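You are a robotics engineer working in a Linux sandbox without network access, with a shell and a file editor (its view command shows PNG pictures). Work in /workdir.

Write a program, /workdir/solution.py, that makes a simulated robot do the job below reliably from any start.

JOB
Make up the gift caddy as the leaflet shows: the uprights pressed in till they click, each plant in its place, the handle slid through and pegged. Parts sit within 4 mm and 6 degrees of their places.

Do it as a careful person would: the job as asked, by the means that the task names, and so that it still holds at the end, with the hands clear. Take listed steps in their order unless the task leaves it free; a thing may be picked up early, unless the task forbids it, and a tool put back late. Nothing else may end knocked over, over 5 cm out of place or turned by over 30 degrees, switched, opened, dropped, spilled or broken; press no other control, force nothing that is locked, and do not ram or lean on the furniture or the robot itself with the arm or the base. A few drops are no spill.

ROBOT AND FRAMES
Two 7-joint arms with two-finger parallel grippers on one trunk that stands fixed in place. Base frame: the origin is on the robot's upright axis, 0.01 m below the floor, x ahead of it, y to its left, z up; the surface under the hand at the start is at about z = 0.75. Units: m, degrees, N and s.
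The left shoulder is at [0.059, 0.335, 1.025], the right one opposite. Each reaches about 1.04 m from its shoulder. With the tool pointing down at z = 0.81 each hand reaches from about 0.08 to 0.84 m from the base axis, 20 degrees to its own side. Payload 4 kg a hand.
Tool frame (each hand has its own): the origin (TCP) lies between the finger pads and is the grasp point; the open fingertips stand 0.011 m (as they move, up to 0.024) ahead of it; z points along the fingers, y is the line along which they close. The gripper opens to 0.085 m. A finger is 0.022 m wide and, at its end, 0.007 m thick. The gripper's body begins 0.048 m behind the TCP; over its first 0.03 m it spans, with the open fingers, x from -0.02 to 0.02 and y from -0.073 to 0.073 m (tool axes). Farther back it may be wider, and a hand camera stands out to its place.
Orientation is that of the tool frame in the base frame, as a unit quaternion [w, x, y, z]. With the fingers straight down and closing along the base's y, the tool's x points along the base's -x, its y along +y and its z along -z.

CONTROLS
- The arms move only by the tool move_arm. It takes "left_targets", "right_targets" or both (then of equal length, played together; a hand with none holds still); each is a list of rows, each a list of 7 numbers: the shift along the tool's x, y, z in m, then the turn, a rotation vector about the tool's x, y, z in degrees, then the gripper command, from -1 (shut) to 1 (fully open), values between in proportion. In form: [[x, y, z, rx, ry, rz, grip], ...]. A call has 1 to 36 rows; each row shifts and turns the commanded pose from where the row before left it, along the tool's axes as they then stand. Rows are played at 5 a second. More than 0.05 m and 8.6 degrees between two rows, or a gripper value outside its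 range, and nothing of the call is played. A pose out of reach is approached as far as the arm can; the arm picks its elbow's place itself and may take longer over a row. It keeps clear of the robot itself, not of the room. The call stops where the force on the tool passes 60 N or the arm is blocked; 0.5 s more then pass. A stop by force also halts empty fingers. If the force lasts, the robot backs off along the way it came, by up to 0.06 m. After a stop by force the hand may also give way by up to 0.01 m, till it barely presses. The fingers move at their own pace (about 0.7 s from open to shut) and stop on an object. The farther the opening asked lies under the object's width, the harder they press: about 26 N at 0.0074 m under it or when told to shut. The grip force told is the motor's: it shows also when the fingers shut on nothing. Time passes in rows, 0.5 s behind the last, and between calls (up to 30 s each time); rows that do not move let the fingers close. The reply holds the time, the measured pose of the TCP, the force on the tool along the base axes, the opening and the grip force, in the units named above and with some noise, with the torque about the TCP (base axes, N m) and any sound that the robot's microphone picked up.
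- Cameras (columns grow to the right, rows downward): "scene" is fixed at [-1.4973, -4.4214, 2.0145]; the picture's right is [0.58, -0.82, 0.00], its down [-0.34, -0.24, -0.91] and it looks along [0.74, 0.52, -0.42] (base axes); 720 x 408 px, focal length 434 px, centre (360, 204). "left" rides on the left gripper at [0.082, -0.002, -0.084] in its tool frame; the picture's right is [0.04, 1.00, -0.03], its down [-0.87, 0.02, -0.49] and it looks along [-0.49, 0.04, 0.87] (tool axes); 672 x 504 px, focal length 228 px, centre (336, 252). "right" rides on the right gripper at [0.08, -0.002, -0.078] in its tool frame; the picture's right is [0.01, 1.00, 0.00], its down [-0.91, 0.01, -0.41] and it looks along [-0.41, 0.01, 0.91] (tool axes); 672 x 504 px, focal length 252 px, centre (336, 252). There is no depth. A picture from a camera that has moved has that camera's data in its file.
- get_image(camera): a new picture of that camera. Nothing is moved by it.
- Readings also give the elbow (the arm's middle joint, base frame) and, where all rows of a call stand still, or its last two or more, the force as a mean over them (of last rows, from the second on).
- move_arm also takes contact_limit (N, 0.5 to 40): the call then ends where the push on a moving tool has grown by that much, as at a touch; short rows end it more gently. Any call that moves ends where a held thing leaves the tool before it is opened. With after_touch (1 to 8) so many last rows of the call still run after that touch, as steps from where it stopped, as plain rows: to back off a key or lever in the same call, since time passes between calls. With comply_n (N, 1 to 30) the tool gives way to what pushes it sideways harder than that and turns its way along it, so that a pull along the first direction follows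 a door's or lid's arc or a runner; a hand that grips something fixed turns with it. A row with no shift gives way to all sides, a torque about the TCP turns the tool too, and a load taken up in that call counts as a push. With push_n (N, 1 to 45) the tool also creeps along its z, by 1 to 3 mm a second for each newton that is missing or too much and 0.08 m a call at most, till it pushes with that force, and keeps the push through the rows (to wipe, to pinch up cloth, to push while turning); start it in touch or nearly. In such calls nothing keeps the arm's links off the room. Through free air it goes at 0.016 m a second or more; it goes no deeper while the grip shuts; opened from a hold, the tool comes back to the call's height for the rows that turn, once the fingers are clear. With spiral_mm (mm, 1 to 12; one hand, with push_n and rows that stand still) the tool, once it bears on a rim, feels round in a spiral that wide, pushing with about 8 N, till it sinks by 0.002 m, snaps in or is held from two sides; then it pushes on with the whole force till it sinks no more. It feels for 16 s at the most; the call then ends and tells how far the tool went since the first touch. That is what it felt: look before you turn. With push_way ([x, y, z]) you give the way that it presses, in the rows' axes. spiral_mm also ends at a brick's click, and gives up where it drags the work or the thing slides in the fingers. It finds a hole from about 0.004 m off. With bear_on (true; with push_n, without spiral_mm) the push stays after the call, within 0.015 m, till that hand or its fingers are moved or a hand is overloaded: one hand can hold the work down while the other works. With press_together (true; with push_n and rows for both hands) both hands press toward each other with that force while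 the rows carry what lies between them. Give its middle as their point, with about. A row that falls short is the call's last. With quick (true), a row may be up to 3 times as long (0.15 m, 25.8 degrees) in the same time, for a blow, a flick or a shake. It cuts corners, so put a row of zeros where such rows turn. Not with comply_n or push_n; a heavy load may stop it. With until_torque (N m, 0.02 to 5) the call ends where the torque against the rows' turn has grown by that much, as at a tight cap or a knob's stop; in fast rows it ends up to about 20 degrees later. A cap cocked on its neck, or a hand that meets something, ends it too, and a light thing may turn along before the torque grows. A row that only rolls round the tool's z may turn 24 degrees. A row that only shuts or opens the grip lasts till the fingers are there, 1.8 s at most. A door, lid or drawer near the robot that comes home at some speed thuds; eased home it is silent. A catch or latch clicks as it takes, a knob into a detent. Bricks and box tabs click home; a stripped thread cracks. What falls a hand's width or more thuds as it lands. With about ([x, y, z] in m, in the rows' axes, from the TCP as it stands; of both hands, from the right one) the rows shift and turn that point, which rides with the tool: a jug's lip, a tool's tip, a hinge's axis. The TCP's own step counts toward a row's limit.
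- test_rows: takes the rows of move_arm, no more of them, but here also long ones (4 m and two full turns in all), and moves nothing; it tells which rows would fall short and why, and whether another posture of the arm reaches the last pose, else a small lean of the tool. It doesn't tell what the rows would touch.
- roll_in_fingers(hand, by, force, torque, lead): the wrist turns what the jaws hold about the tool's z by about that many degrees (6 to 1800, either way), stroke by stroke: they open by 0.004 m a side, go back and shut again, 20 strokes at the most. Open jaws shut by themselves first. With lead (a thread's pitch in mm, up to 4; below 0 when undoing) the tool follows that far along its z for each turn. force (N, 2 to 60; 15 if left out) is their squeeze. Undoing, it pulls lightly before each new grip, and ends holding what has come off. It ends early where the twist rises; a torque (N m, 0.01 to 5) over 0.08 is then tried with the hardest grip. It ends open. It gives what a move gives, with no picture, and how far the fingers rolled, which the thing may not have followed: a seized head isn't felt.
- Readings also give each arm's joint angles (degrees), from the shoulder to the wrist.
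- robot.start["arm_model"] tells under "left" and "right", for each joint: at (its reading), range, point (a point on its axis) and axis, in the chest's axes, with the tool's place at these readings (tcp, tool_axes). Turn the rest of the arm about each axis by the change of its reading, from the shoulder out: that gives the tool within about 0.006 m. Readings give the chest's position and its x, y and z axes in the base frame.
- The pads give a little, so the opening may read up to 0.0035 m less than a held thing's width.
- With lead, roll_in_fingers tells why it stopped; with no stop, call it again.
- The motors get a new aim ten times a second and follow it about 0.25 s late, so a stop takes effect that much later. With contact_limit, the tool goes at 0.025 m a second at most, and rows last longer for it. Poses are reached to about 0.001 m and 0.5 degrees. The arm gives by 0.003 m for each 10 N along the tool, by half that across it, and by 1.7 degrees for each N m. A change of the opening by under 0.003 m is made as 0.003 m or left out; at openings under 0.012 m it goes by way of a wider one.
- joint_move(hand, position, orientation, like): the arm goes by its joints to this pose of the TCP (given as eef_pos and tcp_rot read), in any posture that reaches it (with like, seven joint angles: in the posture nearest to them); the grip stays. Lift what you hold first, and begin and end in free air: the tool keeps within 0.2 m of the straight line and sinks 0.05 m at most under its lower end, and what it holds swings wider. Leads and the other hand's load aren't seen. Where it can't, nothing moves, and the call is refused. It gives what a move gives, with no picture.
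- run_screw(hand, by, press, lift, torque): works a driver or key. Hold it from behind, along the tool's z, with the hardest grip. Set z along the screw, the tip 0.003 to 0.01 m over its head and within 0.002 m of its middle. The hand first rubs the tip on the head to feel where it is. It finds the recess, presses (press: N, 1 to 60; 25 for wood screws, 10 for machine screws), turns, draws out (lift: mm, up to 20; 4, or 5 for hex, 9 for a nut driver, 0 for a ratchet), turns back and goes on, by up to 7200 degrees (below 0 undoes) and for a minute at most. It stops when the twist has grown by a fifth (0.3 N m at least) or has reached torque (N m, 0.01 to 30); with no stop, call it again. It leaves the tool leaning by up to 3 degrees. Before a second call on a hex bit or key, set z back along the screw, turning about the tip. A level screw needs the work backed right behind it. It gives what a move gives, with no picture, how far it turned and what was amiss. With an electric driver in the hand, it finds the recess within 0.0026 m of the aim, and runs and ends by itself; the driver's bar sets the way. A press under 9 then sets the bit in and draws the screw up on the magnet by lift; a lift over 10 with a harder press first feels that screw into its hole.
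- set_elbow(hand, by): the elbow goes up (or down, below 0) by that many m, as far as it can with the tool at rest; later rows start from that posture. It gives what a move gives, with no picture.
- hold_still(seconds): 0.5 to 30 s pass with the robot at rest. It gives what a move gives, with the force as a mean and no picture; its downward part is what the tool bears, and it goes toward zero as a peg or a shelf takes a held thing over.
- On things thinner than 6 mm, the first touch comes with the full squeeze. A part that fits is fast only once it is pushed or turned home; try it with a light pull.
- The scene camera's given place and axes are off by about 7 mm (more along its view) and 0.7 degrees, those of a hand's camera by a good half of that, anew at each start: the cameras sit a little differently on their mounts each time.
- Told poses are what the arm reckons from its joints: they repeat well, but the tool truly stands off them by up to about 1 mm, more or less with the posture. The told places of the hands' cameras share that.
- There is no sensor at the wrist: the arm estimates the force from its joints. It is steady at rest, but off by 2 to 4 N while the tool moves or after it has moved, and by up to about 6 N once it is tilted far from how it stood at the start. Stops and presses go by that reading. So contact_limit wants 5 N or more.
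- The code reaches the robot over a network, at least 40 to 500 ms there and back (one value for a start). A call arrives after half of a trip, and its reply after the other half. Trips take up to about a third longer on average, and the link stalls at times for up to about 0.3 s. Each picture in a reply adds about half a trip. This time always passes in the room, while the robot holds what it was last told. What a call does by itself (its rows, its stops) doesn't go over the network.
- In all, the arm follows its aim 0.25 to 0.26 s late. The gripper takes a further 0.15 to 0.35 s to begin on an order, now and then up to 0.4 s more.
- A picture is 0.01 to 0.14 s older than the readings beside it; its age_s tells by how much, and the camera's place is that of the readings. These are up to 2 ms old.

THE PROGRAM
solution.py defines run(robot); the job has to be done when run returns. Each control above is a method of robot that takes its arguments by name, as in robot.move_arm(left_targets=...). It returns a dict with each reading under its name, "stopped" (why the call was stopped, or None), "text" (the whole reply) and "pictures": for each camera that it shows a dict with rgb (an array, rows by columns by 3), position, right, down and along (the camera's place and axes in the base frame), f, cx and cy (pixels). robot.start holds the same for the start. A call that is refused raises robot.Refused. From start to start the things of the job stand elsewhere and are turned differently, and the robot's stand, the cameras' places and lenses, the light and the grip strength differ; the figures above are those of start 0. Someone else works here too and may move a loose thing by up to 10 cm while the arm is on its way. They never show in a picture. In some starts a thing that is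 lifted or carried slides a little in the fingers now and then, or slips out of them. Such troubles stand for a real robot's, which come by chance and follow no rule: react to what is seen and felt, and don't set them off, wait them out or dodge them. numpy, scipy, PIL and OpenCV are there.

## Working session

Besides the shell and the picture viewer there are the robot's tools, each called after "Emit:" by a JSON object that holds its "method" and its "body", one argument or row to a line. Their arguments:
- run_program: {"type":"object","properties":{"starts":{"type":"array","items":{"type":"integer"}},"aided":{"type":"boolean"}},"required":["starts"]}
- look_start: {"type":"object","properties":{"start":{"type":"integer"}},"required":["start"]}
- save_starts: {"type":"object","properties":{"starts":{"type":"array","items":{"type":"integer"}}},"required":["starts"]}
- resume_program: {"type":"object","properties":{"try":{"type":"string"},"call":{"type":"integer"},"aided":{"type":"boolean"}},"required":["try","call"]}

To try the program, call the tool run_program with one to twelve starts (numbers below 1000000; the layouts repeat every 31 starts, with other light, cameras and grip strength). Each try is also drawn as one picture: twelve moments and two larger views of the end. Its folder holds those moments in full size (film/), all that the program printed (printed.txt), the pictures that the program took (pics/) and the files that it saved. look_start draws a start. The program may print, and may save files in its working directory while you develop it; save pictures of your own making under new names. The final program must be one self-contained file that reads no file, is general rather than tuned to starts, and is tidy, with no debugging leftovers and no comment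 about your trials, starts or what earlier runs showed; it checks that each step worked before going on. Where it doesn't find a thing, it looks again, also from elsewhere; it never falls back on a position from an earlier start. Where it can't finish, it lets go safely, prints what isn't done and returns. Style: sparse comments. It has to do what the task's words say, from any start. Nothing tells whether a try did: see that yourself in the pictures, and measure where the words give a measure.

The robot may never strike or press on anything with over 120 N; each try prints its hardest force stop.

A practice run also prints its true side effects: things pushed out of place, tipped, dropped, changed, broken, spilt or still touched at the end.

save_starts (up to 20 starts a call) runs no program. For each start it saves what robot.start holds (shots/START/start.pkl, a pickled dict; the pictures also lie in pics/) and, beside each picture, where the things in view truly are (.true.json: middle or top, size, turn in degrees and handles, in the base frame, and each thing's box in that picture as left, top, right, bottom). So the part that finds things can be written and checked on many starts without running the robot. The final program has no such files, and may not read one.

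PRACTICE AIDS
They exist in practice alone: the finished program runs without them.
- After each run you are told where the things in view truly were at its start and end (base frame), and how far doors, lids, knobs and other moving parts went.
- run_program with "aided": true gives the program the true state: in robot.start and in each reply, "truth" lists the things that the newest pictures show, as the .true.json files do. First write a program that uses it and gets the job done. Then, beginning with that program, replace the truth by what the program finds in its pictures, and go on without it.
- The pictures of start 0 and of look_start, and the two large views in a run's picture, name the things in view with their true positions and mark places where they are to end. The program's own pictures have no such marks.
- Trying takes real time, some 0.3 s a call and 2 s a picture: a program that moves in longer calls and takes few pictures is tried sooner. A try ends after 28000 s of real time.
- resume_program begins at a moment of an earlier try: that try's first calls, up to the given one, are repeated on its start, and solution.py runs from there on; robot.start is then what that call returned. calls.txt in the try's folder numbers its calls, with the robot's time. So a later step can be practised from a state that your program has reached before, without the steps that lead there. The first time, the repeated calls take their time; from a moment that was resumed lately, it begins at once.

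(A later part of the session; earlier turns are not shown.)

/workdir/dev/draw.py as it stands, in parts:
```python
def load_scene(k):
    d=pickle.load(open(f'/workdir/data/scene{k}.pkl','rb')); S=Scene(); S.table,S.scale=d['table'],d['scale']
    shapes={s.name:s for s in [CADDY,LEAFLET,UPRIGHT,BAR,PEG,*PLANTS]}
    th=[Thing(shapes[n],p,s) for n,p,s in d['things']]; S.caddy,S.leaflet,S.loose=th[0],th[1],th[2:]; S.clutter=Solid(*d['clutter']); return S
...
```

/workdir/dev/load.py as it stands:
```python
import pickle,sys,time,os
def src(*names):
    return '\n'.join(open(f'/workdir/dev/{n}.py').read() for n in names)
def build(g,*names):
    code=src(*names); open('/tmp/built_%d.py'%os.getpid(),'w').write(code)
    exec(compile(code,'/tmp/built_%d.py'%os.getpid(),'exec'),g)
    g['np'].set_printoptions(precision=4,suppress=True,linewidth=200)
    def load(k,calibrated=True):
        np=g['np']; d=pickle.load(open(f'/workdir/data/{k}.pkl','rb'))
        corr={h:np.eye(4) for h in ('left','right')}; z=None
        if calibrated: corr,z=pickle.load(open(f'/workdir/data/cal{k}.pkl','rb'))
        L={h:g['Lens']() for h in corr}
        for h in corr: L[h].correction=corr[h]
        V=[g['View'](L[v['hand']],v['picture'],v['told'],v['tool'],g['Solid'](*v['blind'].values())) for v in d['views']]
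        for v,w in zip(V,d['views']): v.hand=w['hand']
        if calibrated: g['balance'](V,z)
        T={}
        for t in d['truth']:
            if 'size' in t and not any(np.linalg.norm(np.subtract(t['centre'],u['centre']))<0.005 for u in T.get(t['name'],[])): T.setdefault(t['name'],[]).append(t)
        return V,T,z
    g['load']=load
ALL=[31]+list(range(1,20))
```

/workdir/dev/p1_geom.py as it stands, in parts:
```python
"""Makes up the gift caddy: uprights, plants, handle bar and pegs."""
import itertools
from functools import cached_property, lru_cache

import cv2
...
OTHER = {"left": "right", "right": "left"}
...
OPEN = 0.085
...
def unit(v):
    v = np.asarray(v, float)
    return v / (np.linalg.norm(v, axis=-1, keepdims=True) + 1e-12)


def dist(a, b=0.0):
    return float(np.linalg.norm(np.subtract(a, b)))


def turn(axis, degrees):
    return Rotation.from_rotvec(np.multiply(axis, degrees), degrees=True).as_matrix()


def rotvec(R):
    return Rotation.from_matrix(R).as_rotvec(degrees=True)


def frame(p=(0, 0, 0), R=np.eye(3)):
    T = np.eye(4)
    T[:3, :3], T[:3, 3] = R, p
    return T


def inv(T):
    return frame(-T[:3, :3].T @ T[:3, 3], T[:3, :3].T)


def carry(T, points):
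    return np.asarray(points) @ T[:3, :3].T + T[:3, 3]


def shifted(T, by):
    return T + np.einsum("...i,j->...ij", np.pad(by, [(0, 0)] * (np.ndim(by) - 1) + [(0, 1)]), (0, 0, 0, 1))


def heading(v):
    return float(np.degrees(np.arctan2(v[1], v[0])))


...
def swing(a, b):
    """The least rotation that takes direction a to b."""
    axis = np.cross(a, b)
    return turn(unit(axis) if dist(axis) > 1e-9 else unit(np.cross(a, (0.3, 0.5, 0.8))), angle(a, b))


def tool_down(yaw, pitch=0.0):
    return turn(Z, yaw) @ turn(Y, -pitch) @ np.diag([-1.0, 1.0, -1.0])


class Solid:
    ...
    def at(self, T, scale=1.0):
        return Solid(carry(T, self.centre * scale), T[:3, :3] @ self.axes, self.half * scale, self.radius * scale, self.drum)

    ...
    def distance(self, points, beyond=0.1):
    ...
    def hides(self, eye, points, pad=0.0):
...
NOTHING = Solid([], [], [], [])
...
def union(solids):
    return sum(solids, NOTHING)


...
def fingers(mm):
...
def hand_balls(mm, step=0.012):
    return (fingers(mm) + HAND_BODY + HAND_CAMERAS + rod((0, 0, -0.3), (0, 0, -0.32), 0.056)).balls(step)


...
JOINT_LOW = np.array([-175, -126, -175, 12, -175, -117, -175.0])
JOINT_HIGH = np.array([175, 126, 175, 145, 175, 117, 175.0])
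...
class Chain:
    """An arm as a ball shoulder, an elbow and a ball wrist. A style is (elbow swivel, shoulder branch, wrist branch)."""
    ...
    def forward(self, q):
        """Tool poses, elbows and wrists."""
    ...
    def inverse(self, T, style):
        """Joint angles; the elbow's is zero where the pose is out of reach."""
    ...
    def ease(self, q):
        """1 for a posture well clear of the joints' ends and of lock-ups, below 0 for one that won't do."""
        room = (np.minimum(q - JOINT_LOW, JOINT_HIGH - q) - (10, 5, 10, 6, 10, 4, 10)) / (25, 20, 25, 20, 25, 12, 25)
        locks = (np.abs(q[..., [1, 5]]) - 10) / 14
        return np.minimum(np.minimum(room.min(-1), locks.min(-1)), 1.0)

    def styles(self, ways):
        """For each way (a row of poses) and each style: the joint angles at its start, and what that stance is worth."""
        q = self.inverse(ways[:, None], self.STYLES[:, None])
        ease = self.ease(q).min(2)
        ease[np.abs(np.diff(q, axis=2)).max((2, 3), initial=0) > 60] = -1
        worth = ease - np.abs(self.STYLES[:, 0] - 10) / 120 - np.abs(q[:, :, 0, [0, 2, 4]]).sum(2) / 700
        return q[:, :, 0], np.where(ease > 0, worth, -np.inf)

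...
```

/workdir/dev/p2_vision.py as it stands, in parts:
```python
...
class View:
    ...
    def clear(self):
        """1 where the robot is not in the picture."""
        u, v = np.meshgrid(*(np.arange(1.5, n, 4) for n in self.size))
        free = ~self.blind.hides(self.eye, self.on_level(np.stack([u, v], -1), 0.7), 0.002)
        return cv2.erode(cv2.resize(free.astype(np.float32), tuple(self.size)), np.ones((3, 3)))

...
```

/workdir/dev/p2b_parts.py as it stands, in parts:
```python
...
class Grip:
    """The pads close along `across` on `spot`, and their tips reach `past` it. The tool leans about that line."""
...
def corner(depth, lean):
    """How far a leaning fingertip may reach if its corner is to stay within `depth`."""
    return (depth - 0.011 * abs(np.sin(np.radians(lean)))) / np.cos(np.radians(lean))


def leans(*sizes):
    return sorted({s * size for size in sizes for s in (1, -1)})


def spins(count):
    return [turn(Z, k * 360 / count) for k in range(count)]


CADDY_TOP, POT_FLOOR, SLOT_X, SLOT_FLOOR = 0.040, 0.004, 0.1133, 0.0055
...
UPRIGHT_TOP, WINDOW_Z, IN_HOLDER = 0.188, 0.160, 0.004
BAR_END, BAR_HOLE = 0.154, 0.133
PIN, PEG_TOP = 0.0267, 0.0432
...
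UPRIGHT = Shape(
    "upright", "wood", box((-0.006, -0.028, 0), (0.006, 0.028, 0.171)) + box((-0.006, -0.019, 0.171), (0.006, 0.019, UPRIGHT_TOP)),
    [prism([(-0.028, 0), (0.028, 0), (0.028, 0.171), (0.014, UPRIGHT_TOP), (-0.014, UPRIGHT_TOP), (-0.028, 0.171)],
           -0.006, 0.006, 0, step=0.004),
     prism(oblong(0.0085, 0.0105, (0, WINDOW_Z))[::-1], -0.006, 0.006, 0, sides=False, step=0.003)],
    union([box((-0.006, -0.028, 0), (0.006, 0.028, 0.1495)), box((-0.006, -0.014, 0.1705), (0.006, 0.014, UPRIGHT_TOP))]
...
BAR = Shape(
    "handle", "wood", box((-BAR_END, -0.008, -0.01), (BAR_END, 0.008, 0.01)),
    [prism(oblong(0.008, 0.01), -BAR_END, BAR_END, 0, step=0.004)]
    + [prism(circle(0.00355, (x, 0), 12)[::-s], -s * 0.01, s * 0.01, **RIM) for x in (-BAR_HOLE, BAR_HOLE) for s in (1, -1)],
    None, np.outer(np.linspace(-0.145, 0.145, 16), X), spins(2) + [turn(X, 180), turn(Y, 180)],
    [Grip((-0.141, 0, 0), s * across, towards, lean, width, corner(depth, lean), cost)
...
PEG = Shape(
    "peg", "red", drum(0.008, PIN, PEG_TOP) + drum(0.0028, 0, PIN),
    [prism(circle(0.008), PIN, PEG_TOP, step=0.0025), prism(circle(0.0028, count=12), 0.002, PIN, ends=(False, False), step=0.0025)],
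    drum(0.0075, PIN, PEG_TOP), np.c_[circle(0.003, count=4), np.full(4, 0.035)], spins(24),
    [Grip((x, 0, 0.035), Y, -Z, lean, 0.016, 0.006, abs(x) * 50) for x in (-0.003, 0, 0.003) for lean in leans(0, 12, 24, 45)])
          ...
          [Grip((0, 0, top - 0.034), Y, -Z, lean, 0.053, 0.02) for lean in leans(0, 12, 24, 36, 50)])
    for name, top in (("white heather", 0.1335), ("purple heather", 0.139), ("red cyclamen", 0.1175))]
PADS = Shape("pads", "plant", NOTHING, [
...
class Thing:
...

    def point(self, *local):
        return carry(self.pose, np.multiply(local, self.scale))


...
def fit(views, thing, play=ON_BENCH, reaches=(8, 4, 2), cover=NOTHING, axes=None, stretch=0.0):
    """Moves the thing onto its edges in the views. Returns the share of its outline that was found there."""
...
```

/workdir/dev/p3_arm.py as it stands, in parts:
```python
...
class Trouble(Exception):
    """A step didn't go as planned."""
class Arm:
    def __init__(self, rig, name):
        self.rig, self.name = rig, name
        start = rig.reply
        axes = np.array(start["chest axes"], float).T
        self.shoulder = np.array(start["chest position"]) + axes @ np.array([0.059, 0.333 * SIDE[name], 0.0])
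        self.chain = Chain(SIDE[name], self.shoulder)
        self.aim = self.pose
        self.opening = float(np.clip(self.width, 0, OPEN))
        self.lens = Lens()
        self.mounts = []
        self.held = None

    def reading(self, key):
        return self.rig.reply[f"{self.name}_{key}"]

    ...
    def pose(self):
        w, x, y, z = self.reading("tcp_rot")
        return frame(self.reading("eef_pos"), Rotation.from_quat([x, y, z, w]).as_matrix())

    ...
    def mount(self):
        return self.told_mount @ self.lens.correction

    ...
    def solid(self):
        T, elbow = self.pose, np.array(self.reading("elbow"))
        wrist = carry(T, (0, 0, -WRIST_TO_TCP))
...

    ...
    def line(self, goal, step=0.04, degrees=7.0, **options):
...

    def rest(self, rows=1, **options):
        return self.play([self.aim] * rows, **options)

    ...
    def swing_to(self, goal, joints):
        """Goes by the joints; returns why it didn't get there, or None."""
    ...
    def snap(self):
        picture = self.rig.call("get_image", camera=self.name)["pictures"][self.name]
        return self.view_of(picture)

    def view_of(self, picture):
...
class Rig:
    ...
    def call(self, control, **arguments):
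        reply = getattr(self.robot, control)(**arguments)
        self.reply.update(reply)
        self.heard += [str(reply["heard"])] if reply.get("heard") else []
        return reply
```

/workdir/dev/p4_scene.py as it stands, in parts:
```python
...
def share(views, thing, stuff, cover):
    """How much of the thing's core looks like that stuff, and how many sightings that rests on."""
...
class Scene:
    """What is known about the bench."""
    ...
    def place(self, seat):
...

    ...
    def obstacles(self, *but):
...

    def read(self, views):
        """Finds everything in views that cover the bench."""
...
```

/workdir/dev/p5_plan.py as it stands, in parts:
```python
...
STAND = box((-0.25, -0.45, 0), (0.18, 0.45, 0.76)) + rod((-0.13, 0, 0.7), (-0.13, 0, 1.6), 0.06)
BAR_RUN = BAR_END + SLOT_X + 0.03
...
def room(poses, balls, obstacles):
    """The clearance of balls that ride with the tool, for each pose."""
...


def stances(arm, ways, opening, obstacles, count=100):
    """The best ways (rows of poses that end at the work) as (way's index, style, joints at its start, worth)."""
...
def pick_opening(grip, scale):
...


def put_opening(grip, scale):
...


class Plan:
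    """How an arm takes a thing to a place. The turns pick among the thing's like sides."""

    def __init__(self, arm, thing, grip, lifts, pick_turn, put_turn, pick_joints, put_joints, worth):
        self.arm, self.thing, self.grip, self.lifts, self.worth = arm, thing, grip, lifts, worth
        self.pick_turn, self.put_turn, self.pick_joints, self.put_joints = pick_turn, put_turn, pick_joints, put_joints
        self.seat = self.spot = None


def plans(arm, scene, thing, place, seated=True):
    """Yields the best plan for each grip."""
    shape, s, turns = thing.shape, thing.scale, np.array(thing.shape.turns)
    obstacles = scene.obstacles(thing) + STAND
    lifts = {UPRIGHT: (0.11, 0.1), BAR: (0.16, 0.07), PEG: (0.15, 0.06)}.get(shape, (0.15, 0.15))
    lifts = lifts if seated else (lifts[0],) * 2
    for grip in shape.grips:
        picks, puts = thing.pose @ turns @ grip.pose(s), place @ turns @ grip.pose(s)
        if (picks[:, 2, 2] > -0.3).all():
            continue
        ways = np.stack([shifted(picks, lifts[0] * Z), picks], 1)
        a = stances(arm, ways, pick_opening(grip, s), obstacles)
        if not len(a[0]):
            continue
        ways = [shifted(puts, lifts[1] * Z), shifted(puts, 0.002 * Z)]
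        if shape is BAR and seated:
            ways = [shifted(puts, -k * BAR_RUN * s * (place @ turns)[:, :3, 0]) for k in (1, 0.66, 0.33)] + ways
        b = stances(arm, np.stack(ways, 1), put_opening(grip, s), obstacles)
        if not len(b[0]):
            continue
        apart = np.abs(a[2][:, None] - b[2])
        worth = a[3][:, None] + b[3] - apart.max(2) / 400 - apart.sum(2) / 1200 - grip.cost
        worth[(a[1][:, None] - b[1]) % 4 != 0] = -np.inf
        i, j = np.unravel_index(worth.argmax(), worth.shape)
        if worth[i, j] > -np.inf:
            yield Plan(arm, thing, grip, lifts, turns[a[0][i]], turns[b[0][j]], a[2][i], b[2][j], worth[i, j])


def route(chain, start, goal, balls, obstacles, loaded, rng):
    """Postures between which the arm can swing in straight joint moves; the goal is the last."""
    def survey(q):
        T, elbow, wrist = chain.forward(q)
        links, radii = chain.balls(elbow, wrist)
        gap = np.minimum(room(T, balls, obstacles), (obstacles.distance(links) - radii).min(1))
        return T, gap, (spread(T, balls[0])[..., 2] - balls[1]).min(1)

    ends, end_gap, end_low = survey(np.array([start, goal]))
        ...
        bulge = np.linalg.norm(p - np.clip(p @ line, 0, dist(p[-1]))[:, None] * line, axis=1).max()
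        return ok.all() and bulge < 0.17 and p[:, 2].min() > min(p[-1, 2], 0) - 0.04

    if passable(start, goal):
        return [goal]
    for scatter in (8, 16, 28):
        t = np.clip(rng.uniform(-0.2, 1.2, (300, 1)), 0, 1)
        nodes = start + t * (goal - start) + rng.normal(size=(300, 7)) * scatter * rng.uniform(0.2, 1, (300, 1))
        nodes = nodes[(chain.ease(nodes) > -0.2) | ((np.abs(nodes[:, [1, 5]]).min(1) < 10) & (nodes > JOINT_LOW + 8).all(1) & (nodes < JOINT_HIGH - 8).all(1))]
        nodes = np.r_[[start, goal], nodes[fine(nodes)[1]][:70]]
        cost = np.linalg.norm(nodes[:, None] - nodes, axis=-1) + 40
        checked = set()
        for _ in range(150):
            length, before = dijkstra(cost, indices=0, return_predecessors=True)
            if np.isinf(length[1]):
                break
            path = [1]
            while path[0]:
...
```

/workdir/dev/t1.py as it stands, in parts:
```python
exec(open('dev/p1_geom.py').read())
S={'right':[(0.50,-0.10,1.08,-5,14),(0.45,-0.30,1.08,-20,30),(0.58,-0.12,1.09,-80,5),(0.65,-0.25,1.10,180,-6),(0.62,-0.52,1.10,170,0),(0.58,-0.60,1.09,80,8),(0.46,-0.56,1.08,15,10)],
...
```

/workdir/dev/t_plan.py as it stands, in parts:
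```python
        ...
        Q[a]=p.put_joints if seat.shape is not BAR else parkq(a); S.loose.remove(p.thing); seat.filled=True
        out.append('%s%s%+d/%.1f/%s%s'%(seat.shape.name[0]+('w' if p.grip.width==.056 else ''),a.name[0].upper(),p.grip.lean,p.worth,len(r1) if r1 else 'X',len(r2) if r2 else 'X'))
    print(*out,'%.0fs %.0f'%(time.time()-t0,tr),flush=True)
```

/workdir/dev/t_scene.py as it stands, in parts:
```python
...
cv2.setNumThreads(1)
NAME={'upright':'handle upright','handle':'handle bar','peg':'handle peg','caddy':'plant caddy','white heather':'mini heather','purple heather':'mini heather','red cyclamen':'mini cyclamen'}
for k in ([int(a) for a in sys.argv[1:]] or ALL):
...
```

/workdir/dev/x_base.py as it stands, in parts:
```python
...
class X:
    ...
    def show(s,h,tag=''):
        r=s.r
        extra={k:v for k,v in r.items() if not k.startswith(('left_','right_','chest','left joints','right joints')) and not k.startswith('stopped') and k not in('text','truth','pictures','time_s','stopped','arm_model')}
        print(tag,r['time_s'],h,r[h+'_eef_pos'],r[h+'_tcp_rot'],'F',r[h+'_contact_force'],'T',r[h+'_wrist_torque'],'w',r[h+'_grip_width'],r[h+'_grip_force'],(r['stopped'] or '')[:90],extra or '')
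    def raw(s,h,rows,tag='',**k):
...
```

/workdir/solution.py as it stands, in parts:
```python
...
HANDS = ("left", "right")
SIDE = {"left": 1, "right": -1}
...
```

```bash
cd /workdir/dev && cat > /tmp/t.py <<'E'
import sys; sys.path.insert(0,'/workdir/dev')
from load import *
build(globals(),'p1_geom','p2_vision','p2b_parts','p3_arm','p4_scene','p5_plan','draw')
class A:
    def __init__(s,n): s.name=n; s.chain=Chain(SIDE[n],np.array([.059,.333*SIDE[n],1.025]))
arms=[A(n) for n in HANDS]
for k in ALL:
    S=load_scene(k); b=[t for t in S.loose if t.shape is BAR][0]
    print(k,'caddy',S.caddy.pose[:3,3].round(3),'%.0f'%heading(S.caddy.pose[:,0]),'s %.2f'%S.scale,'bar',b.pose[:2,3].round(2),'%.0f'%heading(b.pose[:,0]),'leaf',S.leaflet.pose[:2,3].round(2),'pegs',[t.pose[:2,3].round(2) for t in S.loose if t.shape is PEG])
for k in (3,7,12):
    S=load_scene(k); s=S.scale
    for seat in S.seats[:8]: seat.filled=True
    S.loose=[t for t in S.loose if t.shape in(BAR,PEG)]; th=S.loose[0]; ob=S.obstacles(th)+STAND; place=S.place(S.seats[8]); turns=np.array(BAR.turns)
    for a in arms:
        o=[]
        for lean in leans(0,12,24,36,50):
          for sg in (1,-1):
            g=Grip((-.141,0,0),sg*Y,-Z,lean,.016,corner(.007,lean))
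            picks,puts=th.pose@turns[:2]@g.pose(s),place@turns[:2]@g.pose(s)
            w1=a.chain.styles(np.stack([shifted(picks,.16*Z),picks],1))[1].max(1); r1=room(picks,hand_balls(40),ob)
            ways=np.stack([shifted(puts,-kk*BAR_RUN*s*(place@turns[:2])[:,:3,0]) for kk in (1,.66,.33,0)],1)
            w2=a.chain.styles(ways)[1].max(1); r2=room(puts,hand_balls(25),ob)
            if w2.max()>-9: o.append('%+d pick %s %s put %s %s'%(lean*sg,w1.round(1),(r1*1000).round(),w2.round(1),(r2*1000).round())+(' sg%d'%sg))
        print(k,a.name,*o,sep='\n   ')
E
python /tmp/t.py | sed 's/array//g'
```

```text
31 caddy [ 0.673 -0.031  0.749] -84 s 1.03 bar [ 0.44 -0.11] 97 leaf [0.83 0.05] pegs [([ 0.45, -0.33]), ([ 0.81, -0.2 ])]
1 caddy [ 0.61  -0.206  0.734] -93 s 0.99 bar [ 0.44 -0.33] 83 leaf [ 0.84 -0.2 ] pegs [([ 0.49, -0.3 ]), ([ 0.6 , -0.46])]
2 caddy [ 0.67  -0.259  0.728] -19 s 1.03 bar [ 0.45 -0.14] 77 leaf [ 0.87 -0.2 ] pegs [([ 0.61, -0.36]), ([ 0.66, -0.4 ])]
3 caddy [ 0.734 -0.163  0.746] -91 s 1.05 bar [ 0.52 -0.2 ] 97 leaf [ 0.9  -0.19] pegs [([ 0.56, -0.38]), ([ 0.73, -0.42])]
4 caddy [ 0.685 -0.098  0.742] -117 s 0.99 bar [ 0.51 -0.08] 99 leaf [ 0.85 -0.14] pegs [([ 0.75, -0.39]), ([ 0.47, -0.18])]
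5 caddy [ 0.533 -0.196  0.732] -94 s 1.07 bar [ 0.4  -0.13] 75 leaf [ 0.77 -0.13] pegs [([ 0.46, -0.61]), ([ 0.41, -0.66])]
6 caddy [ 0.639 -0.187  0.731] -46 s 1.06 bar [ 0.45 -0.19] 84 leaf [ 0.88 -0.22] pegs [([ 0.46, -0.37]), ([ 0.67, -0.49])]
7 caddy [ 0.724 -0.287  0.733] -91 s 1.03 bar [ 0.57 -0.3 ] 97 leaf [ 0.94 -0.43] pegs [([ 0.64, -0.52]), ([ 0.59, -0.71])]
8 caddy [ 0.568 -0.139  0.73 ] -83 s 1.01 bar [ 0.44 -0.12] 95 leaf [ 0.82 -0.2 ] pegs [([ 0.68, -0.32]), ([ 0.71, -0.24])]
9 caddy [ 0.656 -0.125  0.731] -86 s 1.06 bar [ 0.49 -0.13] 94 leaf [ 0.91 -0.19] pegs [([ 0.61, -0.37]), ([ 0.53, -0.53])]
10 caddy [ 0.688 -0.123  0.748] -84 s 1.06 bar [ 0.55 -0.15] 93 leaf [ 0.84 -0.23] pegs [([ 0.78, -0.39]), ([ 0.72, -0.38])]
11 caddy [ 0.552 -0.306  0.748] -83 s 1.01 bar [ 0.42 -0.14] 81 leaf [ 0.81 -0.22] pegs [([ 0.36, -0.45]), ([ 0.75, -0.52])]
12 caddy [ 0.561 -0.302  0.739] -164 s 0.93 bar [ 0.39 -0.2 ] 82 leaf [ 0.8  -0.32] pegs [([ 0.52, -0.45]), ([ 0.66, -0.54])]
13 caddy [ 0.535 -0.241  0.748] -113 s 1.02 bar [ 0.37 -0.24] 86 leaf [ 0.77 -0.24] pegs [([ 0.42, -0.49]), ([ 0.55, -0.71])]
14 caddy [ 0.689 -0.282  0.744] -72 s 0.95 bar [ 0.5  -0.12] 90 leaf [ 0.9  -0.11] pegs [([ 0.7 , -0.54]), ([ 0.51, -0.38])]
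15 caddy [ 0.66  -0.093  0.743] -102 s 0.96 bar [ 0.53 -0.18] 91 leaf [ 0.9  -0.09] pegs [([ 0.79, -0.13]), ([ 0.66, -0.52])]
16 caddy [ 0.634 -0.138  0.735] -102 s 1.05 bar [ 0.46 -0.22] 78 leaf [ 0.83 -0.19] pegs [([ 0.4 , -0.43]), ([ 0.75, -0.29])]
17 caddy [ 0.64  -0.118  0.731] 3 s 0.98 bar [ 0.45 -0.2 ] 90 leaf [ 0.8  -0.13] pegs [([ 0.64, -0.54]), ([ 0.55, -0.42])]
18 caddy [ 0.613 -0.174  0.733] -78 s 0.96 bar [ 0.43 -0.22] 91 leaf [ 0.78 -0.19] pegs [([ 0.44, -0.4 ]), ([ 0.67, -0.61])]
19 caddy [ 0.725 -0.132  0.731] -65 s 0.97 bar [ 0.55 -0.16] 95 leaf [ 0.92 -0.2 ] pegs [([ 0.53, -0.42]), ([ 0.55, -0.58])]
3
   left
3
   right
   +24 pick [0.9 0.9] [5. 5.] put [-inf  0.1] [-4. -4.] sg-1
   +24 pick [0.9 0.9] [5. 5.] put [-inf  0.1] [-4. -4.] sg1
7
   left
   -50 pick [-inf  0.9] [2. 2.] put [ 0.4 -inf] [17. 17.] sg1
   -50 pick [-inf  0.8] [5. 5.] put [ 0.4 -inf] [17. 17.] sg-1
7
   right
   +50 pick [0.9 0.9] [2. 2.] put [0.2 0.9] [-3. -3.] sg-1
   +36 pick [0.9 0.9] [5. 5.] put [-inf  0.5] [-3. -3.] sg-1
   +36 pick [0.9 0.9] [5. 5.] put [-inf  0.5] [-3. -3.] sg1
   +50 pick [0.8 0.9] [5. 5.] put [0.2 0.9] [-3. -3.] sg1
12
   left
12
   right
   +50 pick [0.9 0.2] [1. 1.] put [0.5 0. ] [-2. -2.] sg-1
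   +36 pick [0.9 0.2] [4. 4.] put [-inf  0.4] [-5. -5.] sg-1
   +24 pick [0.6 0.3] [3. 4.] put [-inf -0.2] [-0. -0.] sg-1
   +24 pick [0.4 0.3] [3. 4.] put [-inf -0.2] [-0. -0.] sg1
   +36 pick [0.6 0.1] [4. 4.] put [-inf  -0.] [-5. -5.] sg1
   +50 pick [0.7 0.2] [3. 4.] put [ 0.5 -0.2] [-2. -2.] sg1
```

```bash
cd /workdir/dev && cat > /tmp/t.py <<'E'
import sys; sys.path.insert(0,'/workdir/dev')
from load import *
build(globals(),'p1_geom','p2_vision','p2b_parts','p3_arm','p4_scene','p5_plan','draw')
class A:
    def __init__(s,n): s.name=n; s.chain=Chain(SIDE[n],np.array([.059,.333*SIDE[n],1.025]))
arms=[A(n) for n in HANDS]
for k,a,ti,L in ((3,arms[0],0,-36),(12,arms[1],1,0),(12,arms[1],1,-24),(12,arms[0],1,-24)):
    S=load_scene(k); s=S.scale; place=S.place(S.seats[8]); turns=np.array(BAR.turns)
    for sg in (1,-1):
        lean=L*sg
        g=Grip((-.141,0,0),sg*Y,-Z,lean,.016,corner(.007,lean)); put=place@turns[ti]@g.pose(s)
        ways=np.stack([shifted(put,-kk*BAR_RUN*s*(place@turns[ti])[:3,0]) for kk in (1,.5,0)])
        print(k,a.name,lean,sg,ways[0,:3,3],ways[-1,:3,3],put[:3,2])
        for st in ((10,1,1),(55,1,1)): print('   ',*a.chain.inverse(ways,np.array(st,float)).round().astype(int))
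E
python /tmp/t.py
```

```text
3 left -36 1 [0.7445 0.3104 0.9384] [ 0.7376 -0.0018  0.9382] [-0.012  -0.5873 -0.8093]
    [-14  70 -10  17 -26 100 -82] [ -3  63 -11  32 -26  85 -88] [  11   67  -11   24  -25   82 -101]
    [-19  73 -57  17  17 100 -89] [ -12   69  -59   32   18   84 -102] [   4   71  -57   24   20   81 -111]
3 left 36 -1 [0.7445 0.3104 0.9384] [ 0.7376 -0.0018  0.9382] [-0.012  -0.5873 -0.8093]
    [-14  70 -10  17 -26 100  98] [ -3  63 -11  32 -26  85  92] [ 11  67 -11  24 -25  82  79]
    [-19  73 -57  17  17 100  91] [-12  69 -59  32  18  84  78] [  4  71 -57  24  20  81  69]
12 right 0 1 [ 0.1668 -0.4113  0.9105] [ 0.4341 -0.3371  0.9105] [-0.0002  0.0009 -1.    ]
    [ 174   15 -157  146    8   48 -142] [ -72    8  -68  132   11   45 -169] [ -21   20  -26  111   11   51 -176]
    [-123   37 -130  146   31   64  167] [ -77   41 -104  132   44   67  143] [-52  47 -86 111  49  73 144]
12 right 0 -1 [ 0.1668 -0.4113  0.9105] [ 0.4341 -0.3371  0.9105] [-0.0002  0.0009 -1.    ]
    [ 174   15 -157  146    8   48   38] [-72   8 -68 132  11  45  11] [-21  20 -26 111  11  51   4]
    [-123   37 -130  146   31   64  -13] [ -77   41 -104  132   44   67  -37] [-52  47 -86 111  49  73 -36]
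12 right -24 1 [ 0.1586 -0.4136  0.9129] [ 0.4259 -0.3394  0.9129] [ 0.3917  0.1097 -0.9135]
    [ 112   13 -155  152  -23   50  -56] [-171   11 -144  150  -26   23 -114] [ -53   11  -50  134    0   16 -159]
    [ 174   36 -128  152    8   44 -116] [-115   37 -122  150   50   36  152] [-72  43 -99 134  69  47 128]
12 right 24 -1 [ 0.1586 -0.4136  0.9129] [ 0.4259 -0.3394  0.9129] [ 0.3917  0.1097 -0.9135]
    [ 112   13 -155  152  -23   50  124] [-171   11 -144  150  -26   23   66] [-53  11 -50 134   0  16  21]
    [ 174   36 -128  152    8   44   64] [-115   37 -122  150   50   36  -28] [-72  43 -99 134  69  47 -52]
12 left -24 1 [ 0.1586 -0.4136  0.9129] [ 0.4259 -0.3394  0.9129] [ 0.3917  0.1097 -0.9135]
    [ 92  78 -10   0  34 108  79] [ 81  77 -10   0  35 104  89] [ 71  77 -10   0  34 100  99]
    [ 92  78 -55   0  79 108  79] [ 81  77 -55   0  80 105  89] [ 71  77 -55   0  79 100  99]
12 left 24 -1 [ 0.1586 -0.4136  0.9129] [ 0.4259 -0.3394  0.9129] [ 0.3917  0.1097 -0.9135]
    [  92   78  -10    0   34  108 -101] [ 81  77 -10   0  35 104 -91] [ 71  77 -10   0  34 100 -81]
    [  92   78  -55    0   79  108 -101] [ 81  77 -55   0  80 105 -91] [ 71  77 -55   0  79 100 -81]
```

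```bash
cd /workdir/dev && python - <<'E'
s=open('p3_arm.py').read()
s=s.replace("        self.held = None\n","        self.held = self.hold = None\n")
s=s.replace('''    def rest(self, rows=1, **options):''','''    def shift(self, by, step=0.04, **options):
        return self.line(shifted(self.aim, by), step, **options)

    def poise(self, goal, tip):
        """Goes to a pose and takes out the arm's lag, as judged at `tip` (tool frame)."""
        why = self.line(goal @ inv(self.pose) @ self.aim, 0.02, 4.0, loaded=True)
        for _ in range(3):
            if why or dist(carry(goal, tip), carry(self.pose, tip)) < 0.0003:
                break
            why = self.play([goal @ inv(self.pose) @ self.aim] * 2, loaded=True)
        return why

    def take(self, thing):
        self.held, self.hold = thing, thing and inv(self.pose) @ thing.pose

    def balls(self):
        hand = hand_balls(round(self.width * 1000), 0.025)
        load = self.held.shape.solid.at(self.hold, self.held.scale).balls(0.025) if self.held else (hand[0][:0], hand[1][:0])
        return np.r_[hand[0], load[0]], np.r_[hand[1], load[1]]

    def rest(self, rows=1, **options):''')
s=s.replace('''        self.heard += [str''','''        for arm in self.arms.values():
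            if arm.held:
                arm.held.pose = arm.pose @ arm.hold
        self.heard += [str''')
open('p3_arm.py','w').write(s)

s=open('p2b_parts.py').read()
s=s.replace('''    def point(self, *local):''','''    def near(self, point, radius):
        """The same thing with only that part of its outline."""
        shape = copy(self.shape)
        shape.outline = shape.outline[np.linalg.norm(carry(self.pose, shape.outline[:, :3] * self.scale) - point, axis=1) < radius]
        return Thing(shape, self.pose, self.scale)

    def point(self, *local):''')
open('p2b_parts.py','w').write(s)
s=open('p1_geom.py').read()
s=s.replace("import itertools\n","import itertools\nfrom copy import copy\n")
open('p1_geom.py','w').write(s)

s=open('p5_plan.py').read()
a=s.index('class Plan:'); b=s.index('def route(')
s=s[:a]+'''class Plan:
    """How an arm takes a thing to a place, or to `short` before it. The turns pick among the thing's like sides."""

    def __init__(self, worth, arm, thing, grip, lifts, short, pick_turn, put_turn, pick_joints, put_joints):
        self.worth, self.arm, self.thing, self.grip, self.lifts, self.short = worth, arm, thing, grip, lifts, short
        self.pick_turn, self.put_turn, self.pick_joints, self.put_joints = pick_turn, put_turn, pick_joints, put_joints


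def plans(arm, scene, thing, place, seated=True):
    """Yields the best plan for each grip."""
    shape, s, turns = thing.shape, thing.scale, np.array(thing.shape.turns)
    obstacles = scene.obstacles(thing) + STAND
    lifts = {UPRIGHT: (0.11, 0.1), BAR: (0.16, 0.06), PEG: (0.15, 0.06)}.get(shape, (0.15, 0.15))
    lifts = lifts if seated else (lifts[0],) * 2
    shorts = {BAR: (0, 0.038 * s), PEG: (0.003, 0.017 * s)}.get(shape, (0,)) if seated else (0,)
    out = -(place @ turns)[:, :3, 0] if shape is BAR and seated else Z
    for grip in shape.grips:
        picks = thing.pose @ turns @ grip.pose(s)
        if (picks[:, 2, 2] > -0.3).all():
            continue
        a = stances(arm, np.stack([shifted(picks, lifts[0] * Z), picks], 1), pick_opening(grip, s), obstacles)
        for penalty, short in enumerate(shorts if len(a[0]) else ()):
            home = place @ turns @ grip.pose(s)
            puts = shifted(home, short * out)
            run = [shifted(home, k * BAR_RUN * s * out) for k in (1, 0.7, 0.4) if out is not Z]
            b = stances(arm, np.stack(run + [shifted(puts, lifts[1] * Z), puts], 1), put_opening(grip, s), obstacles)
            apart = np.abs(a[2][:, None] - b[2])
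            worth = a[3][:, None] + b[3] - apart.max(2) / 400 - apart.sum(2) / 1200 - grip.cost - 0.8 * penalty
            worth[(a[1][:, None] - b[1]) % 4 != 0] = -np.inf
            if worth.max(initial=-np.inf) > -np.inf:
                i, j = np.unravel_index(worth.argmax(), worth.shape)
                yield Plan(worth[i, j], arm, thing, grip, lifts, short, turns[a[0][i]], turns[b[0][j]], a[2][i], b[2][j])


def vantages(arm, target, wish, obstacles, cover):
    """Yields poses and joints, best first, from which the arm's camera sees the target; `wish` rates directions."""
    sights = np.array([turn(Z, yaw) @ turn(Y, -rise)[:, 0] for rise in range(5, 86, 16)
                       for yaw in np.arange(0, 360, 20 / np.cos(np.radians(rise)))])
    probes = target + 0.012 * np.array([Z, -Z, X, -X, Y, -Y])
    poses, bonus = [], []
    for sight, liking in zip(sights, wish(sights)):
        for reach in (0.13, 0.17, 0.22, 0.3):
            eye = target + reach * sight
            if liking > -2 and cover.hides(eye, probes).mean() < 0.2:
                axes = swing(Z, -sight) @ np.array(spins(10))
                poses += [frame(eye - R @ arm.mount[:3, 3], R) for R in axes]
                bonus += [liking - reach / 0.09] * len(axes)
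    poses = np.reshape(poses, (-1, 4, 4))
    q, worth = arm.chain.styles(poses[:, None])
    worth += np.array(bonus)[:, None] - np.abs(q - arm.joints).max(2) / 250
    for k in np.argsort(-worth.max(1))[:(worth.max(1) > -np.inf).sum()]:
        joints = q[k, worth[k].argmax()]
        links, radii = arm.chain.balls(*arm.chain.forward(joints)[1:])
        if min(room(poses[k:k + 1], hand_balls(85, 0.025), obstacles)[0], (obstacles.distance(links) - radii).min()) > 0.03:
            yield poses[k], joints


'''+s[b:]
s=s.replace('''        nodes = nodes[(chain.ease(nodes) > -0.2) | ((np.abs(nodes[:, [1, 5]]).min(1) < 10) & (nodes > JOINT_LOW + 8).all(1) & (nodes < JOINT_HIGH - 8).all(1))]
''','''        nodes = nodes[chain.ease(nodes) > -0.1]
''')
open('p5_plan.py','w').write(s)
E
cat > p6_job.py <<'E'


# ---------------------------------------------------------------- the job

SURVEY = {"right": [(0.46, -0.26, 1.08, -20, 24), (0.50, -0.10, 1.08, -5, 14), (0.58, -0.12, 1.09, -80, 5), (0.65, -0.25, 1.10, 180, -6),
                    (0.62, -0.52, 1.10, 170, 0), (0.58, -0.60, 1.09, 80, 8), (0.46, -0.56, 1.08, 20, 10)],
          "left": [(0.47, 0.36, 1.08, -40, 12), (0.60, 0.42, 1.09, 275, 5), (0.65, 0.18, 1.10, 180, -6), (0.56, 0.06, 1.08, 80, 2),
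                   (0.52, -0.02, 1.08, 5, 10), (0.45, 0.12, 1.08, 15, 26)]}
IN_HAND = (4, 0.7, 4, 0.3, 4, 0.3)


def must(why, what):
    if why:
        raise Trouble(f"{what}: {why}")


def note(*words):
    pass


class Job:
    def __init__(self, robot):
        self.rig, self.scene, self.rng = Rig(robot), Scene(), np.random.default_rng(0)
        self.arms = list(self.rig.arms.values())
        for arm in self.arms:
            arm.view_of(robot.start["pictures"][arm.name])

    def other(self, arm):
        return self.rig.arms[OTHER[arm.name]]

    def around(self, arm):
        return self.scene.obstacles(arm.held) + STAND + self.other(arm).solid()

    def travel(self, arm, goal, joints=None):
        """Takes the hand through free air."""
        q, worth = arm.chain.styles(goal[None, None])
        near = np.abs(q[0] - (arm.joints if joints is None else joints)).max(1) / (400 if joints is None else 5)
        joints = q[0, (np.maximum(worth[0], -2) - near).argmax()]
        why = "no free way"
        for _ in range(4):
            for hop in route(arm.chain, arm.joints, joints, arm.balls(), self.around(arm), bool(arm.held), self.rng) or ():
                why = arm.swing_to(goal if np.array_equal(hop, joints) else arm.chain.forward(hop)[0], hop)
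                if why:
                    break
            if not why:
                return
            note("travel", why)
            if why != "no free way" and not why.startswith("refused"):
                break
        must(why, f"the {arm.name} hand didn't get through")

    def park(self, arm):
        home = frame((0.28, 0.72 * SIDE[arm.name], 1.1), tool_down(240 * SIDE[arm.name]))
        if dist(arm.pose[:3, 3], home[:3, 3]) > 0.02:
            self.travel(arm, home)

    def survey(self):
        views = []
        for arm in self.arms[::-1]:
            self.park(self.other(arm))
            if arm.width < OPEN - 0.003:
                arm.grip(OPEN)
            for x, y, z, yaw, pitch in SURVEY[arm.name]:
                self.travel(arm, frame((x, y, z), tool_down(yaw, pitch)))
                arm.rest()
                views.append(arm.snap())
        self.scene.read(views)

    def look(self, arm):
        """A new picture, checked for things that have gone from their places."""
        arm.rest(loaded=True)
        view, scene = arm.snap(), self.scene
        for thing in [scene.caddy, *scene.loose]:
            bare, seen = share([view], thing, "bench", scene.cover(thing))
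            if bare > 0.5 and seen > 0.5 and dist(view.eye, thing.pose[:3, 3]) < 0.5:
                raise Trouble(f"the {thing.shape.name} is gone from its place")
        return view

    def refit(self, views, thing, least=0.3):
        before = thing.pose
        play = (3, 3, 0.3, 0.3, 0.3, 1) if thing.shape is UPRIGHT else (3, 3, 0.5, 0.03, 0.03, 1 * (len(thing.shape.turns) < 5))
        quality = fit(views, thing, play, (8, 4, 2), self.scene.cover(thing))
        note("refit", thing, quality, before)
        if thing.shape in PLANTS:
            thing.pose = before
        elif quality < least:
            thing.pose = before
            raise Trouble(f"the {thing.shape.name} isn't where it was")

    def regard(self, arm):
        """Finds the caddy and how the held thing sits in the fingers."""
        view, thing = self.look(arm), arm.held
        self.refit([view], self.scene.caddy)
        before = thing.pose
        quality = fit([view], thing, IN_HAND, (12, 6, 3, 2), self.scene.cover(thing) if False else NOTHING, arm.pose)
        note("in hand", thing, quality, before)
        if quality < 0.3 or thing.shape in PLANTS:
            thing.pose = before
        arm.take(thing)

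    def fetch(self, plan):
        arm, thing, grip = plan.arm, plan.thing, plan.grip
        thing.pose = thing.pose @ plan.pick_turn
        width = grip.width * thing.scale

        def tool(up):
            return shifted(thing.pose @ grip.pose(thing.scale), up * Z)

        self.park(self.other(arm))
        self.travel(arm, tool(plan.lifts[0]), plan.pick_joints)
        arm.opening = OPEN
        self.refit([self.look(arm)], thing)
        arm.opening = pick_opening(grip, thing.scale)
        must(arm.line(tool(0.075 if thing.shape in (UPRIGHT, *PLANTS) else 0.04), 0.025), "on the way down")
        self.refit([self.look(arm)], thing)
        must(arm.line(tool(0), 0.02, contact_limit=7), f"reaching round the {thing.shape.name}")
        self.look(arm)
        arm.grip(width - 0.004 if thing.shape in PLANTS else 0.0)
        note("grip", arm.width, width, arm.reading("grip_force"))
        if abs(arm.width + 0.001 - width) > 0.004:
            raise Trouble(f"the fingers didn't close on the {thing.shape.name}")
        centre = carry(inv(arm.pose), thing.point(*grip.spot))
        thing.pose = shifted(thing.pose, -centre[1] * arm.pose[:3, 1])
        arm.take(thing)
        must(arm.shift(0.03 * Z, 0.008) or arm.line(shifted(arm.aim, (plan.lifts[0] - 0.03) * Z), 0.025), "lifting")

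    def release(self, plan):
        arm = plan.arm
        arm.take(None)
        arm.grip(put_opening(plan.grip, plan.thing.scale), loaded=True)
        must(arm.shift(0.02 * Z, 0.01) or arm.shift((plan.lifts[1] - 0.02) * Z, 0.025), "drawing back")

    def lower(self, plan, seat):
        """Brings the held thing over its seat and down into it; returns how far it stands above home."""
        arm, thing, s = plan.arm, plan.thing, plan.thing.scale
        mouth = {UPRIGHT: CADDY_TOP - SLOT_FLOOR, PEG: PIN}.get(thing.shape, CADDY_TOP - POT_FLOOR) * s

        def tool(up):
            return shifted(self.scene.place(seat), up * Z) @ plan.put_turn @ inv(arm.hold)

        def height():
            return thing.pose[2, 3] - self.scene.place(seat)[2, 3]

        self.travel(arm, tool(plan.lifts[1]), plan.put_joints)
        self.regard(arm)
        for _ in range(3):
            for _ in range(3):
                must(arm.poise(tool(mouth + 0.005), arm.hold[:3, 3]), "coming over the seat")
                self.regard(arm)
                miss = (self.scene.place(seat) - thing.pose)[:2, 3]
                note("miss", miss * 1000, height() * 1000)
                if dist(miss) < 0.0006:
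                    break
            why = arm.shift((plan.short - (0.004 if thing.shape is not PEG else 0) - height()) * Z, 0.004, contact_limit=7, loaded=True)
            note("down", why, height() * 1000, arm.force)
            if height() < mouth - 0.008:
                return height()
            arm.shift(0.008 * Z)
        raise Trouble(f"the {thing.shape.name} doesn't go in")

    def press_upright(self, plan, seat):
        arm = plan.arm
        self.rig.heard.clear()
        self.lower(plan, seat)
        for force in (18, 30, 45):
            if "snap" in " ".join(self.rig.heard):
                break
            why = arm.rest(8, push_n=force, push_way=[float(v) for v in -arm.pose[2, :3]], loaded=True)
            note("push", force, why, arm.force, self.rig.heard, (plan.thing.pose[2, 3] - self.scene.place(seat)[2, 3]) * 1000)
        arm.aim = arm.pose
        clicked = "snap" in " ".join(self.rig.heard)
        self.release(plan)
        if not clicked:
            raise Trouble("the upright didn't click")

    def watch(self, arm, target, wish):
        """A picture of the target by the free hand."""
        cover = self.scene.cover(self.other(arm).held, *[t for t in self.scene.fitted]) + self.other(arm).solid()
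        cover = self.other(arm).solid() + union(t.solid for t in self.scene.fitted if t.shape in PLANTS)
        for goal, joints in itertools.islice(vantages(arm, target, wish, self.around(arm), cover), 4):
            try:
                self.travel(arm, goal, joints)
            except Trouble:
                continue
            arm.rest()
            return arm.snap()
        raise Trouble("no view of the handle's tip")

    def thread(self, plan, seat):
        arm, bar, scene, s = plan.arm, plan.thing, self.scene, plan.thing.scale
        viewer = self.other(arm)

        def home():
            return scene.place(seat) @ plan.put_turn

        def tool(back):
            return home() @ frame(-back * X) @ inv(arm.hold)

        def tip():
            return bar.point(BAR_END, 0, 0)

        self.travel(arm, tool(BAR_RUN * s), plan.put_joints)
        viewer.grip(OPEN)
        pivot = None
        for end in (-1, 1):
            axis = home()[:3, 0]
            window = carry(home(), (end * SLOT_X * s, 0, 0))
            must(arm.shift(axis * ((window - tip()) @ axis - 0.018), 0.01, loaded=True), "sliding the handle")
            face = window - 0.012 * axis
            views = [self.watch(viewer, face, lambda d: -3 * d[:, 2] - 2 * np.abs(d @ axis + 0.4))]
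            first = unit(np.cross(axis, views[0].eye - face))
            views.append(self.watch(viewer, face, lambda d: 4 * np.abs(d @ first) - 3.6 - 2 * np.abs(d @ axis + 0.3)))
            self.refit(views, scene.caddy)
            post = min((t for t in scene.fitted if t.shape is UPRIGHT), key=lambda t: dist(t.pose[:3, 3], window)).near(window, 0.07)
            before = bar.pose
            q = fit(views, bar, (5, 2, 3, 0.3, 3, 0.5), (14, 8, 4, 2), post.shape.cover.at(post.pose, s), frame(arm.pose[:3, 3], bar.pose[:3, :3]))
            note("bar", bar, q, before)
            before = post.pose
            q = fit(views, post, (2, 2, 2, 0.1, 0.1, 0.3), (4, 3, 2), bar.solid + union(t.solid for t in scene.fitted if t.shape in PLANTS))
            note("post", post, q, before)
            arm.take(bar)
            window = post.point(0, 0, WINDOW_Z)
            if pivot is None:
                goal = frame(window - axis * ((window - tip()) @ axis + BAR_END * s), home()[:3, :3])
            else:
                goal = frame(pivot, swing(tip() - pivot, window - pivot)) @ frame(-pivot) @ bar.pose
            note("tip", (carry(goal, (BAR_END * s, 0, 0)) - tip()) * 1000, rotvec(goal[:3, :3] @ bar.pose[:3, :3].T))
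            must(arm.poise(goal @ inv(arm.hold), carry(arm.hold, (BAR_END * s, 0, 0))), "aiming the handle")
            axis = unit(window - tip())
            viewer.snap()
            why = arm.shift(axis * (dist(window, tip()) + 0.003), 0.003, contact_limit=6, loaded=True)
            note("in", why, arm.force)
            self.refit([viewer.snap()], scene.caddy)
            pivot = window
        must(arm.shift(axis * ((home()[:3, 3] - bar.pose[:3, 3]) @ axis - plan.short), 0.005, loaded=True), "sliding the handle home")
        viewer.snap()
        self.release(plan)

    def choose(self):
        """The hardest of the seats whose turn it is, and the best way to fill it."""
        scene = self.scene
        step = min(seat.step for seat in scene.seats if not seat.filled)
        options = []
        for seat in scene.seats:
            if seat.step == step and not seat.filled:
                found = [p for arm in self.arms for thing in scene.loose if thing.shape is seat.shape
                         for p in plans(arm, scene, thing, scene.place(seat))]
                options.append((max(found, key=lambda p: p.worth, default=None), seat))
        return min(options, key=lambda option: option[0].worth if option[0] else 99)

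    def fill(self, plan, seat):
        note("PLAN", plan, seat)
        self.fetch(plan)
        if seat.shape is UPRIGHT:
            self.press_upright(plan, seat)
        elif seat.shape is BAR:
            self.thread(plan, seat)
        else:
            self.lower(plan, seat)
            self.release(plan)
        self.scene.loose.remove(plan.thing)
        seat.filled = True
        plan.arm.opening = OPEN
        view = self.look(plan.arm)
        self.refit([view], self.scene.caddy)
        part = self.scene.part(seat)
        before = part.pose
        note("seated", part, fit([view], part, (2, 2, 4, 0.2, 0.2, 0.2), (6, 3, 2), union(t.solid for t in self.scene.fitted if dist(t.pose, before) > 0) + self.scene.caddy.solid), before)

    def run(self):
        for arm in self.arms:
            arm.shift((1.1 - arm.pose[2, 3]) * Z)
        self.survey()
        while not all(seat.filled for seat in self.scene.seats):
            plan, seat = self.choose()
            if plan is None:
                raise Trouble(f"no way to bring the {seat.shape.name}")
            self.fill(plan, seat)
        for arm in self.arms:
            self.park(arm)


def run(robot):
    try:
        Job(robot).run()
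    except Trouble as trouble:
        print("Not done:", trouble)
E
cat > debug.py <<'E'


import pickle, time, traceback
_log = open("log.txt", "w", buffering=1)
_D = dict(rig=None, job=None, n=0, views=[], truth={})
_NAME = {'upright':'handle upright','handle':'handle bar','peg':'handle peg','caddy':'plant caddy','white heather':'mini heather','purple heather':'mini heather','red cyclamen':'mini cyclamen'}
def _f(w):
    if isinstance(w, np.ndarray): return '[' + ' '.join('%.1f' % v for v in w.ravel()) + ']'
    if isinstance(w, (float, np.floating)): return '%.4g' % w
    if isinstance(w, Plan): return '%s %s %s w%.0f lean %d short %.0f worth %.1f' % (w.arm.name, w.thing.shape.name, _f(w.thing.pose[:2, 3] * 1000), w.grip.width * 1000, w.grip.lean, w.short * 1000, w.worth)
    if isinstance(w, Seat): return 'seat ' + _f(w.at * 1000)
    return str(w)
def _err(th):
    P = th.solid.balls()[0]; L = th.shape.solid.balls()[0]; c = th.point(*(L.min(0) + L.max(0)) / 2)
    T = [t for t in _D['rig'].reply.get('truth') or [] if t['name'] == _NAME.get(th.shape.name) and 'centre' in t]
    if not T: return ''
    t = min(T, key=lambda t: dist(t['centre'], c))
    return 'err %s tilt %s' % (_f((c - t['centre']) * 1000), t.get('tilt'))
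def note(*w):
    if len(w) == 4 and isinstance(w[1], Thing):
        th, b = w[1], w[3]
        w = (w[0], th.shape.name, 'q%.2f' % w[2], 'd', (th.pose - b)[:3, 3] * 1000, rotvec(th.pose[:3, :3] @ b[:3, :3].T), _err(th))
    print('%d %.0f' % (_D['n'], _D['rig'].reply['time_s']), *map(_f, w), file=_log)
_call = Rig.call
def _c(self, control, **a):
    _D['rig'] = self; _D['n'] += 1
    r = _call(self, control, **a)
    if r.get('stopped') or r.get('heard'): note(' *', control, str(r.get('stopped'))[:110], r.get('heard'))
    return r
Rig.call = _c
_snap = Arm.snap
def _s(self):
    v = _snap(self); job = _D['job']; S = job.scene
    things = [(t.shape.name, t.pose, t.scale) for t in ([S.caddy, S.leaflet, *S.loose] if S.caddy else []) if t]
    _D['views'].append(dict(n=_D['n'], hand=self.name, png=cv2.imencode('.png', v.rgb)[1], f=v.f, centre=v.centre + 0.5, told=v.told, tool=v.tool, blind=list(vars(v.blind).values()),
        lens=(self.lens.correction, self.lens.cast), things=things, filled=[s.filled for s in S.seats], table=S.table, scale=S.scale, truth=self.rig.reply.get('truth'),
        held={a.name: S.loose.index(a.held) for a in job.arms if a.held in S.loose}, pose=self.pose, width=self.width))
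    return v
Arm.snap = _s
_init = Job.__init__
def _i(self, robot):
    _D['job'] = self; _init(self, robot); _D['rig'] = self.rig
Job.__init__ = _i
_must = Trouble.__init__
def _t(self, *a):
    _must(self, *a); note('TROUBLE', *a)
Trouble.__init__ = _t
_run = run
def run(robot):
    t0 = time.process_time()
    try: _run(robot)
    except Exception: traceback.print_exc(file=_log); print(traceback.format_exc()[-300:])
    note('END cpu', time.process_time() - t0, ''.join('01'[s.filled] for s in _D['job'].scene.seats))
    pickle.dump(_D['views'], open('views.pkl', 'wb'))
E
cat > build.sh <<'E'
#!/bin/bash
cd /workdir/dev
cat p1_geom.py p2_vision.py p2b_parts.py p3_arm.py p4_scene.py p5_plan.py p6_job.py "$@" > ../solution.py
python -c "import ast;ast.parse(open('../solution.py').read())" && wc -l ../solution.py
E
chmod +x build.sh; ./build.sh debug.py; sed -i 's/p.grip.lean,p.worth/p.grip.lean,p.worth+10*(p.short>.004)/' t_plan.py; python t_plan.py 3 7 12 19 | cut -c1-220
```

```text
1510 ../solution.py
3 uR+24/5.9/11 uR+12/6.5/11 pR-50/4.0/22 rR+36/4.4/22 wR+36/3.6/22 wL+36/5.7/12 pR+12/6.2/22 rR+0/6.2/12 NONE:han pL+45/14.4/12 pR+24/14.6/22 5s 1
7 uR+12/6.4/11 uR+24/6.4/11 pR-24/5.4/12 rR+24/5.7/22 wR+24/5.3/22 pR+50/5.2/12 rR+36/5.8/12 wR+24/4.6/22 hR+36/13.6/22 pR-24/14.5/11 pR+45/14.4/12 5s 2
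12 uwR-12/5.8/12 uR-12/6.3/11 wR-12/6.5/12 rR+0/6.6/12 pR+0/6.7/11 wL+36/5.9/21 rR-12/6.2/11 pR+12/5.9/11 hR-36/13.1/22 pR+0/5.0/12 pR+0/5.6/12 7s 1
19 uR+24/6.1/11 uR+24/6.1/12 wR+36/4.1/12 rR+24/4.5/12 pR+36/4.6/22 wL-50/5.6/12 rL+24/5.7/22 pR+36/5.6/23 hL+12/5.2/22 pR-45/14.0/21 pL-45/14.6/22 7s 3
```

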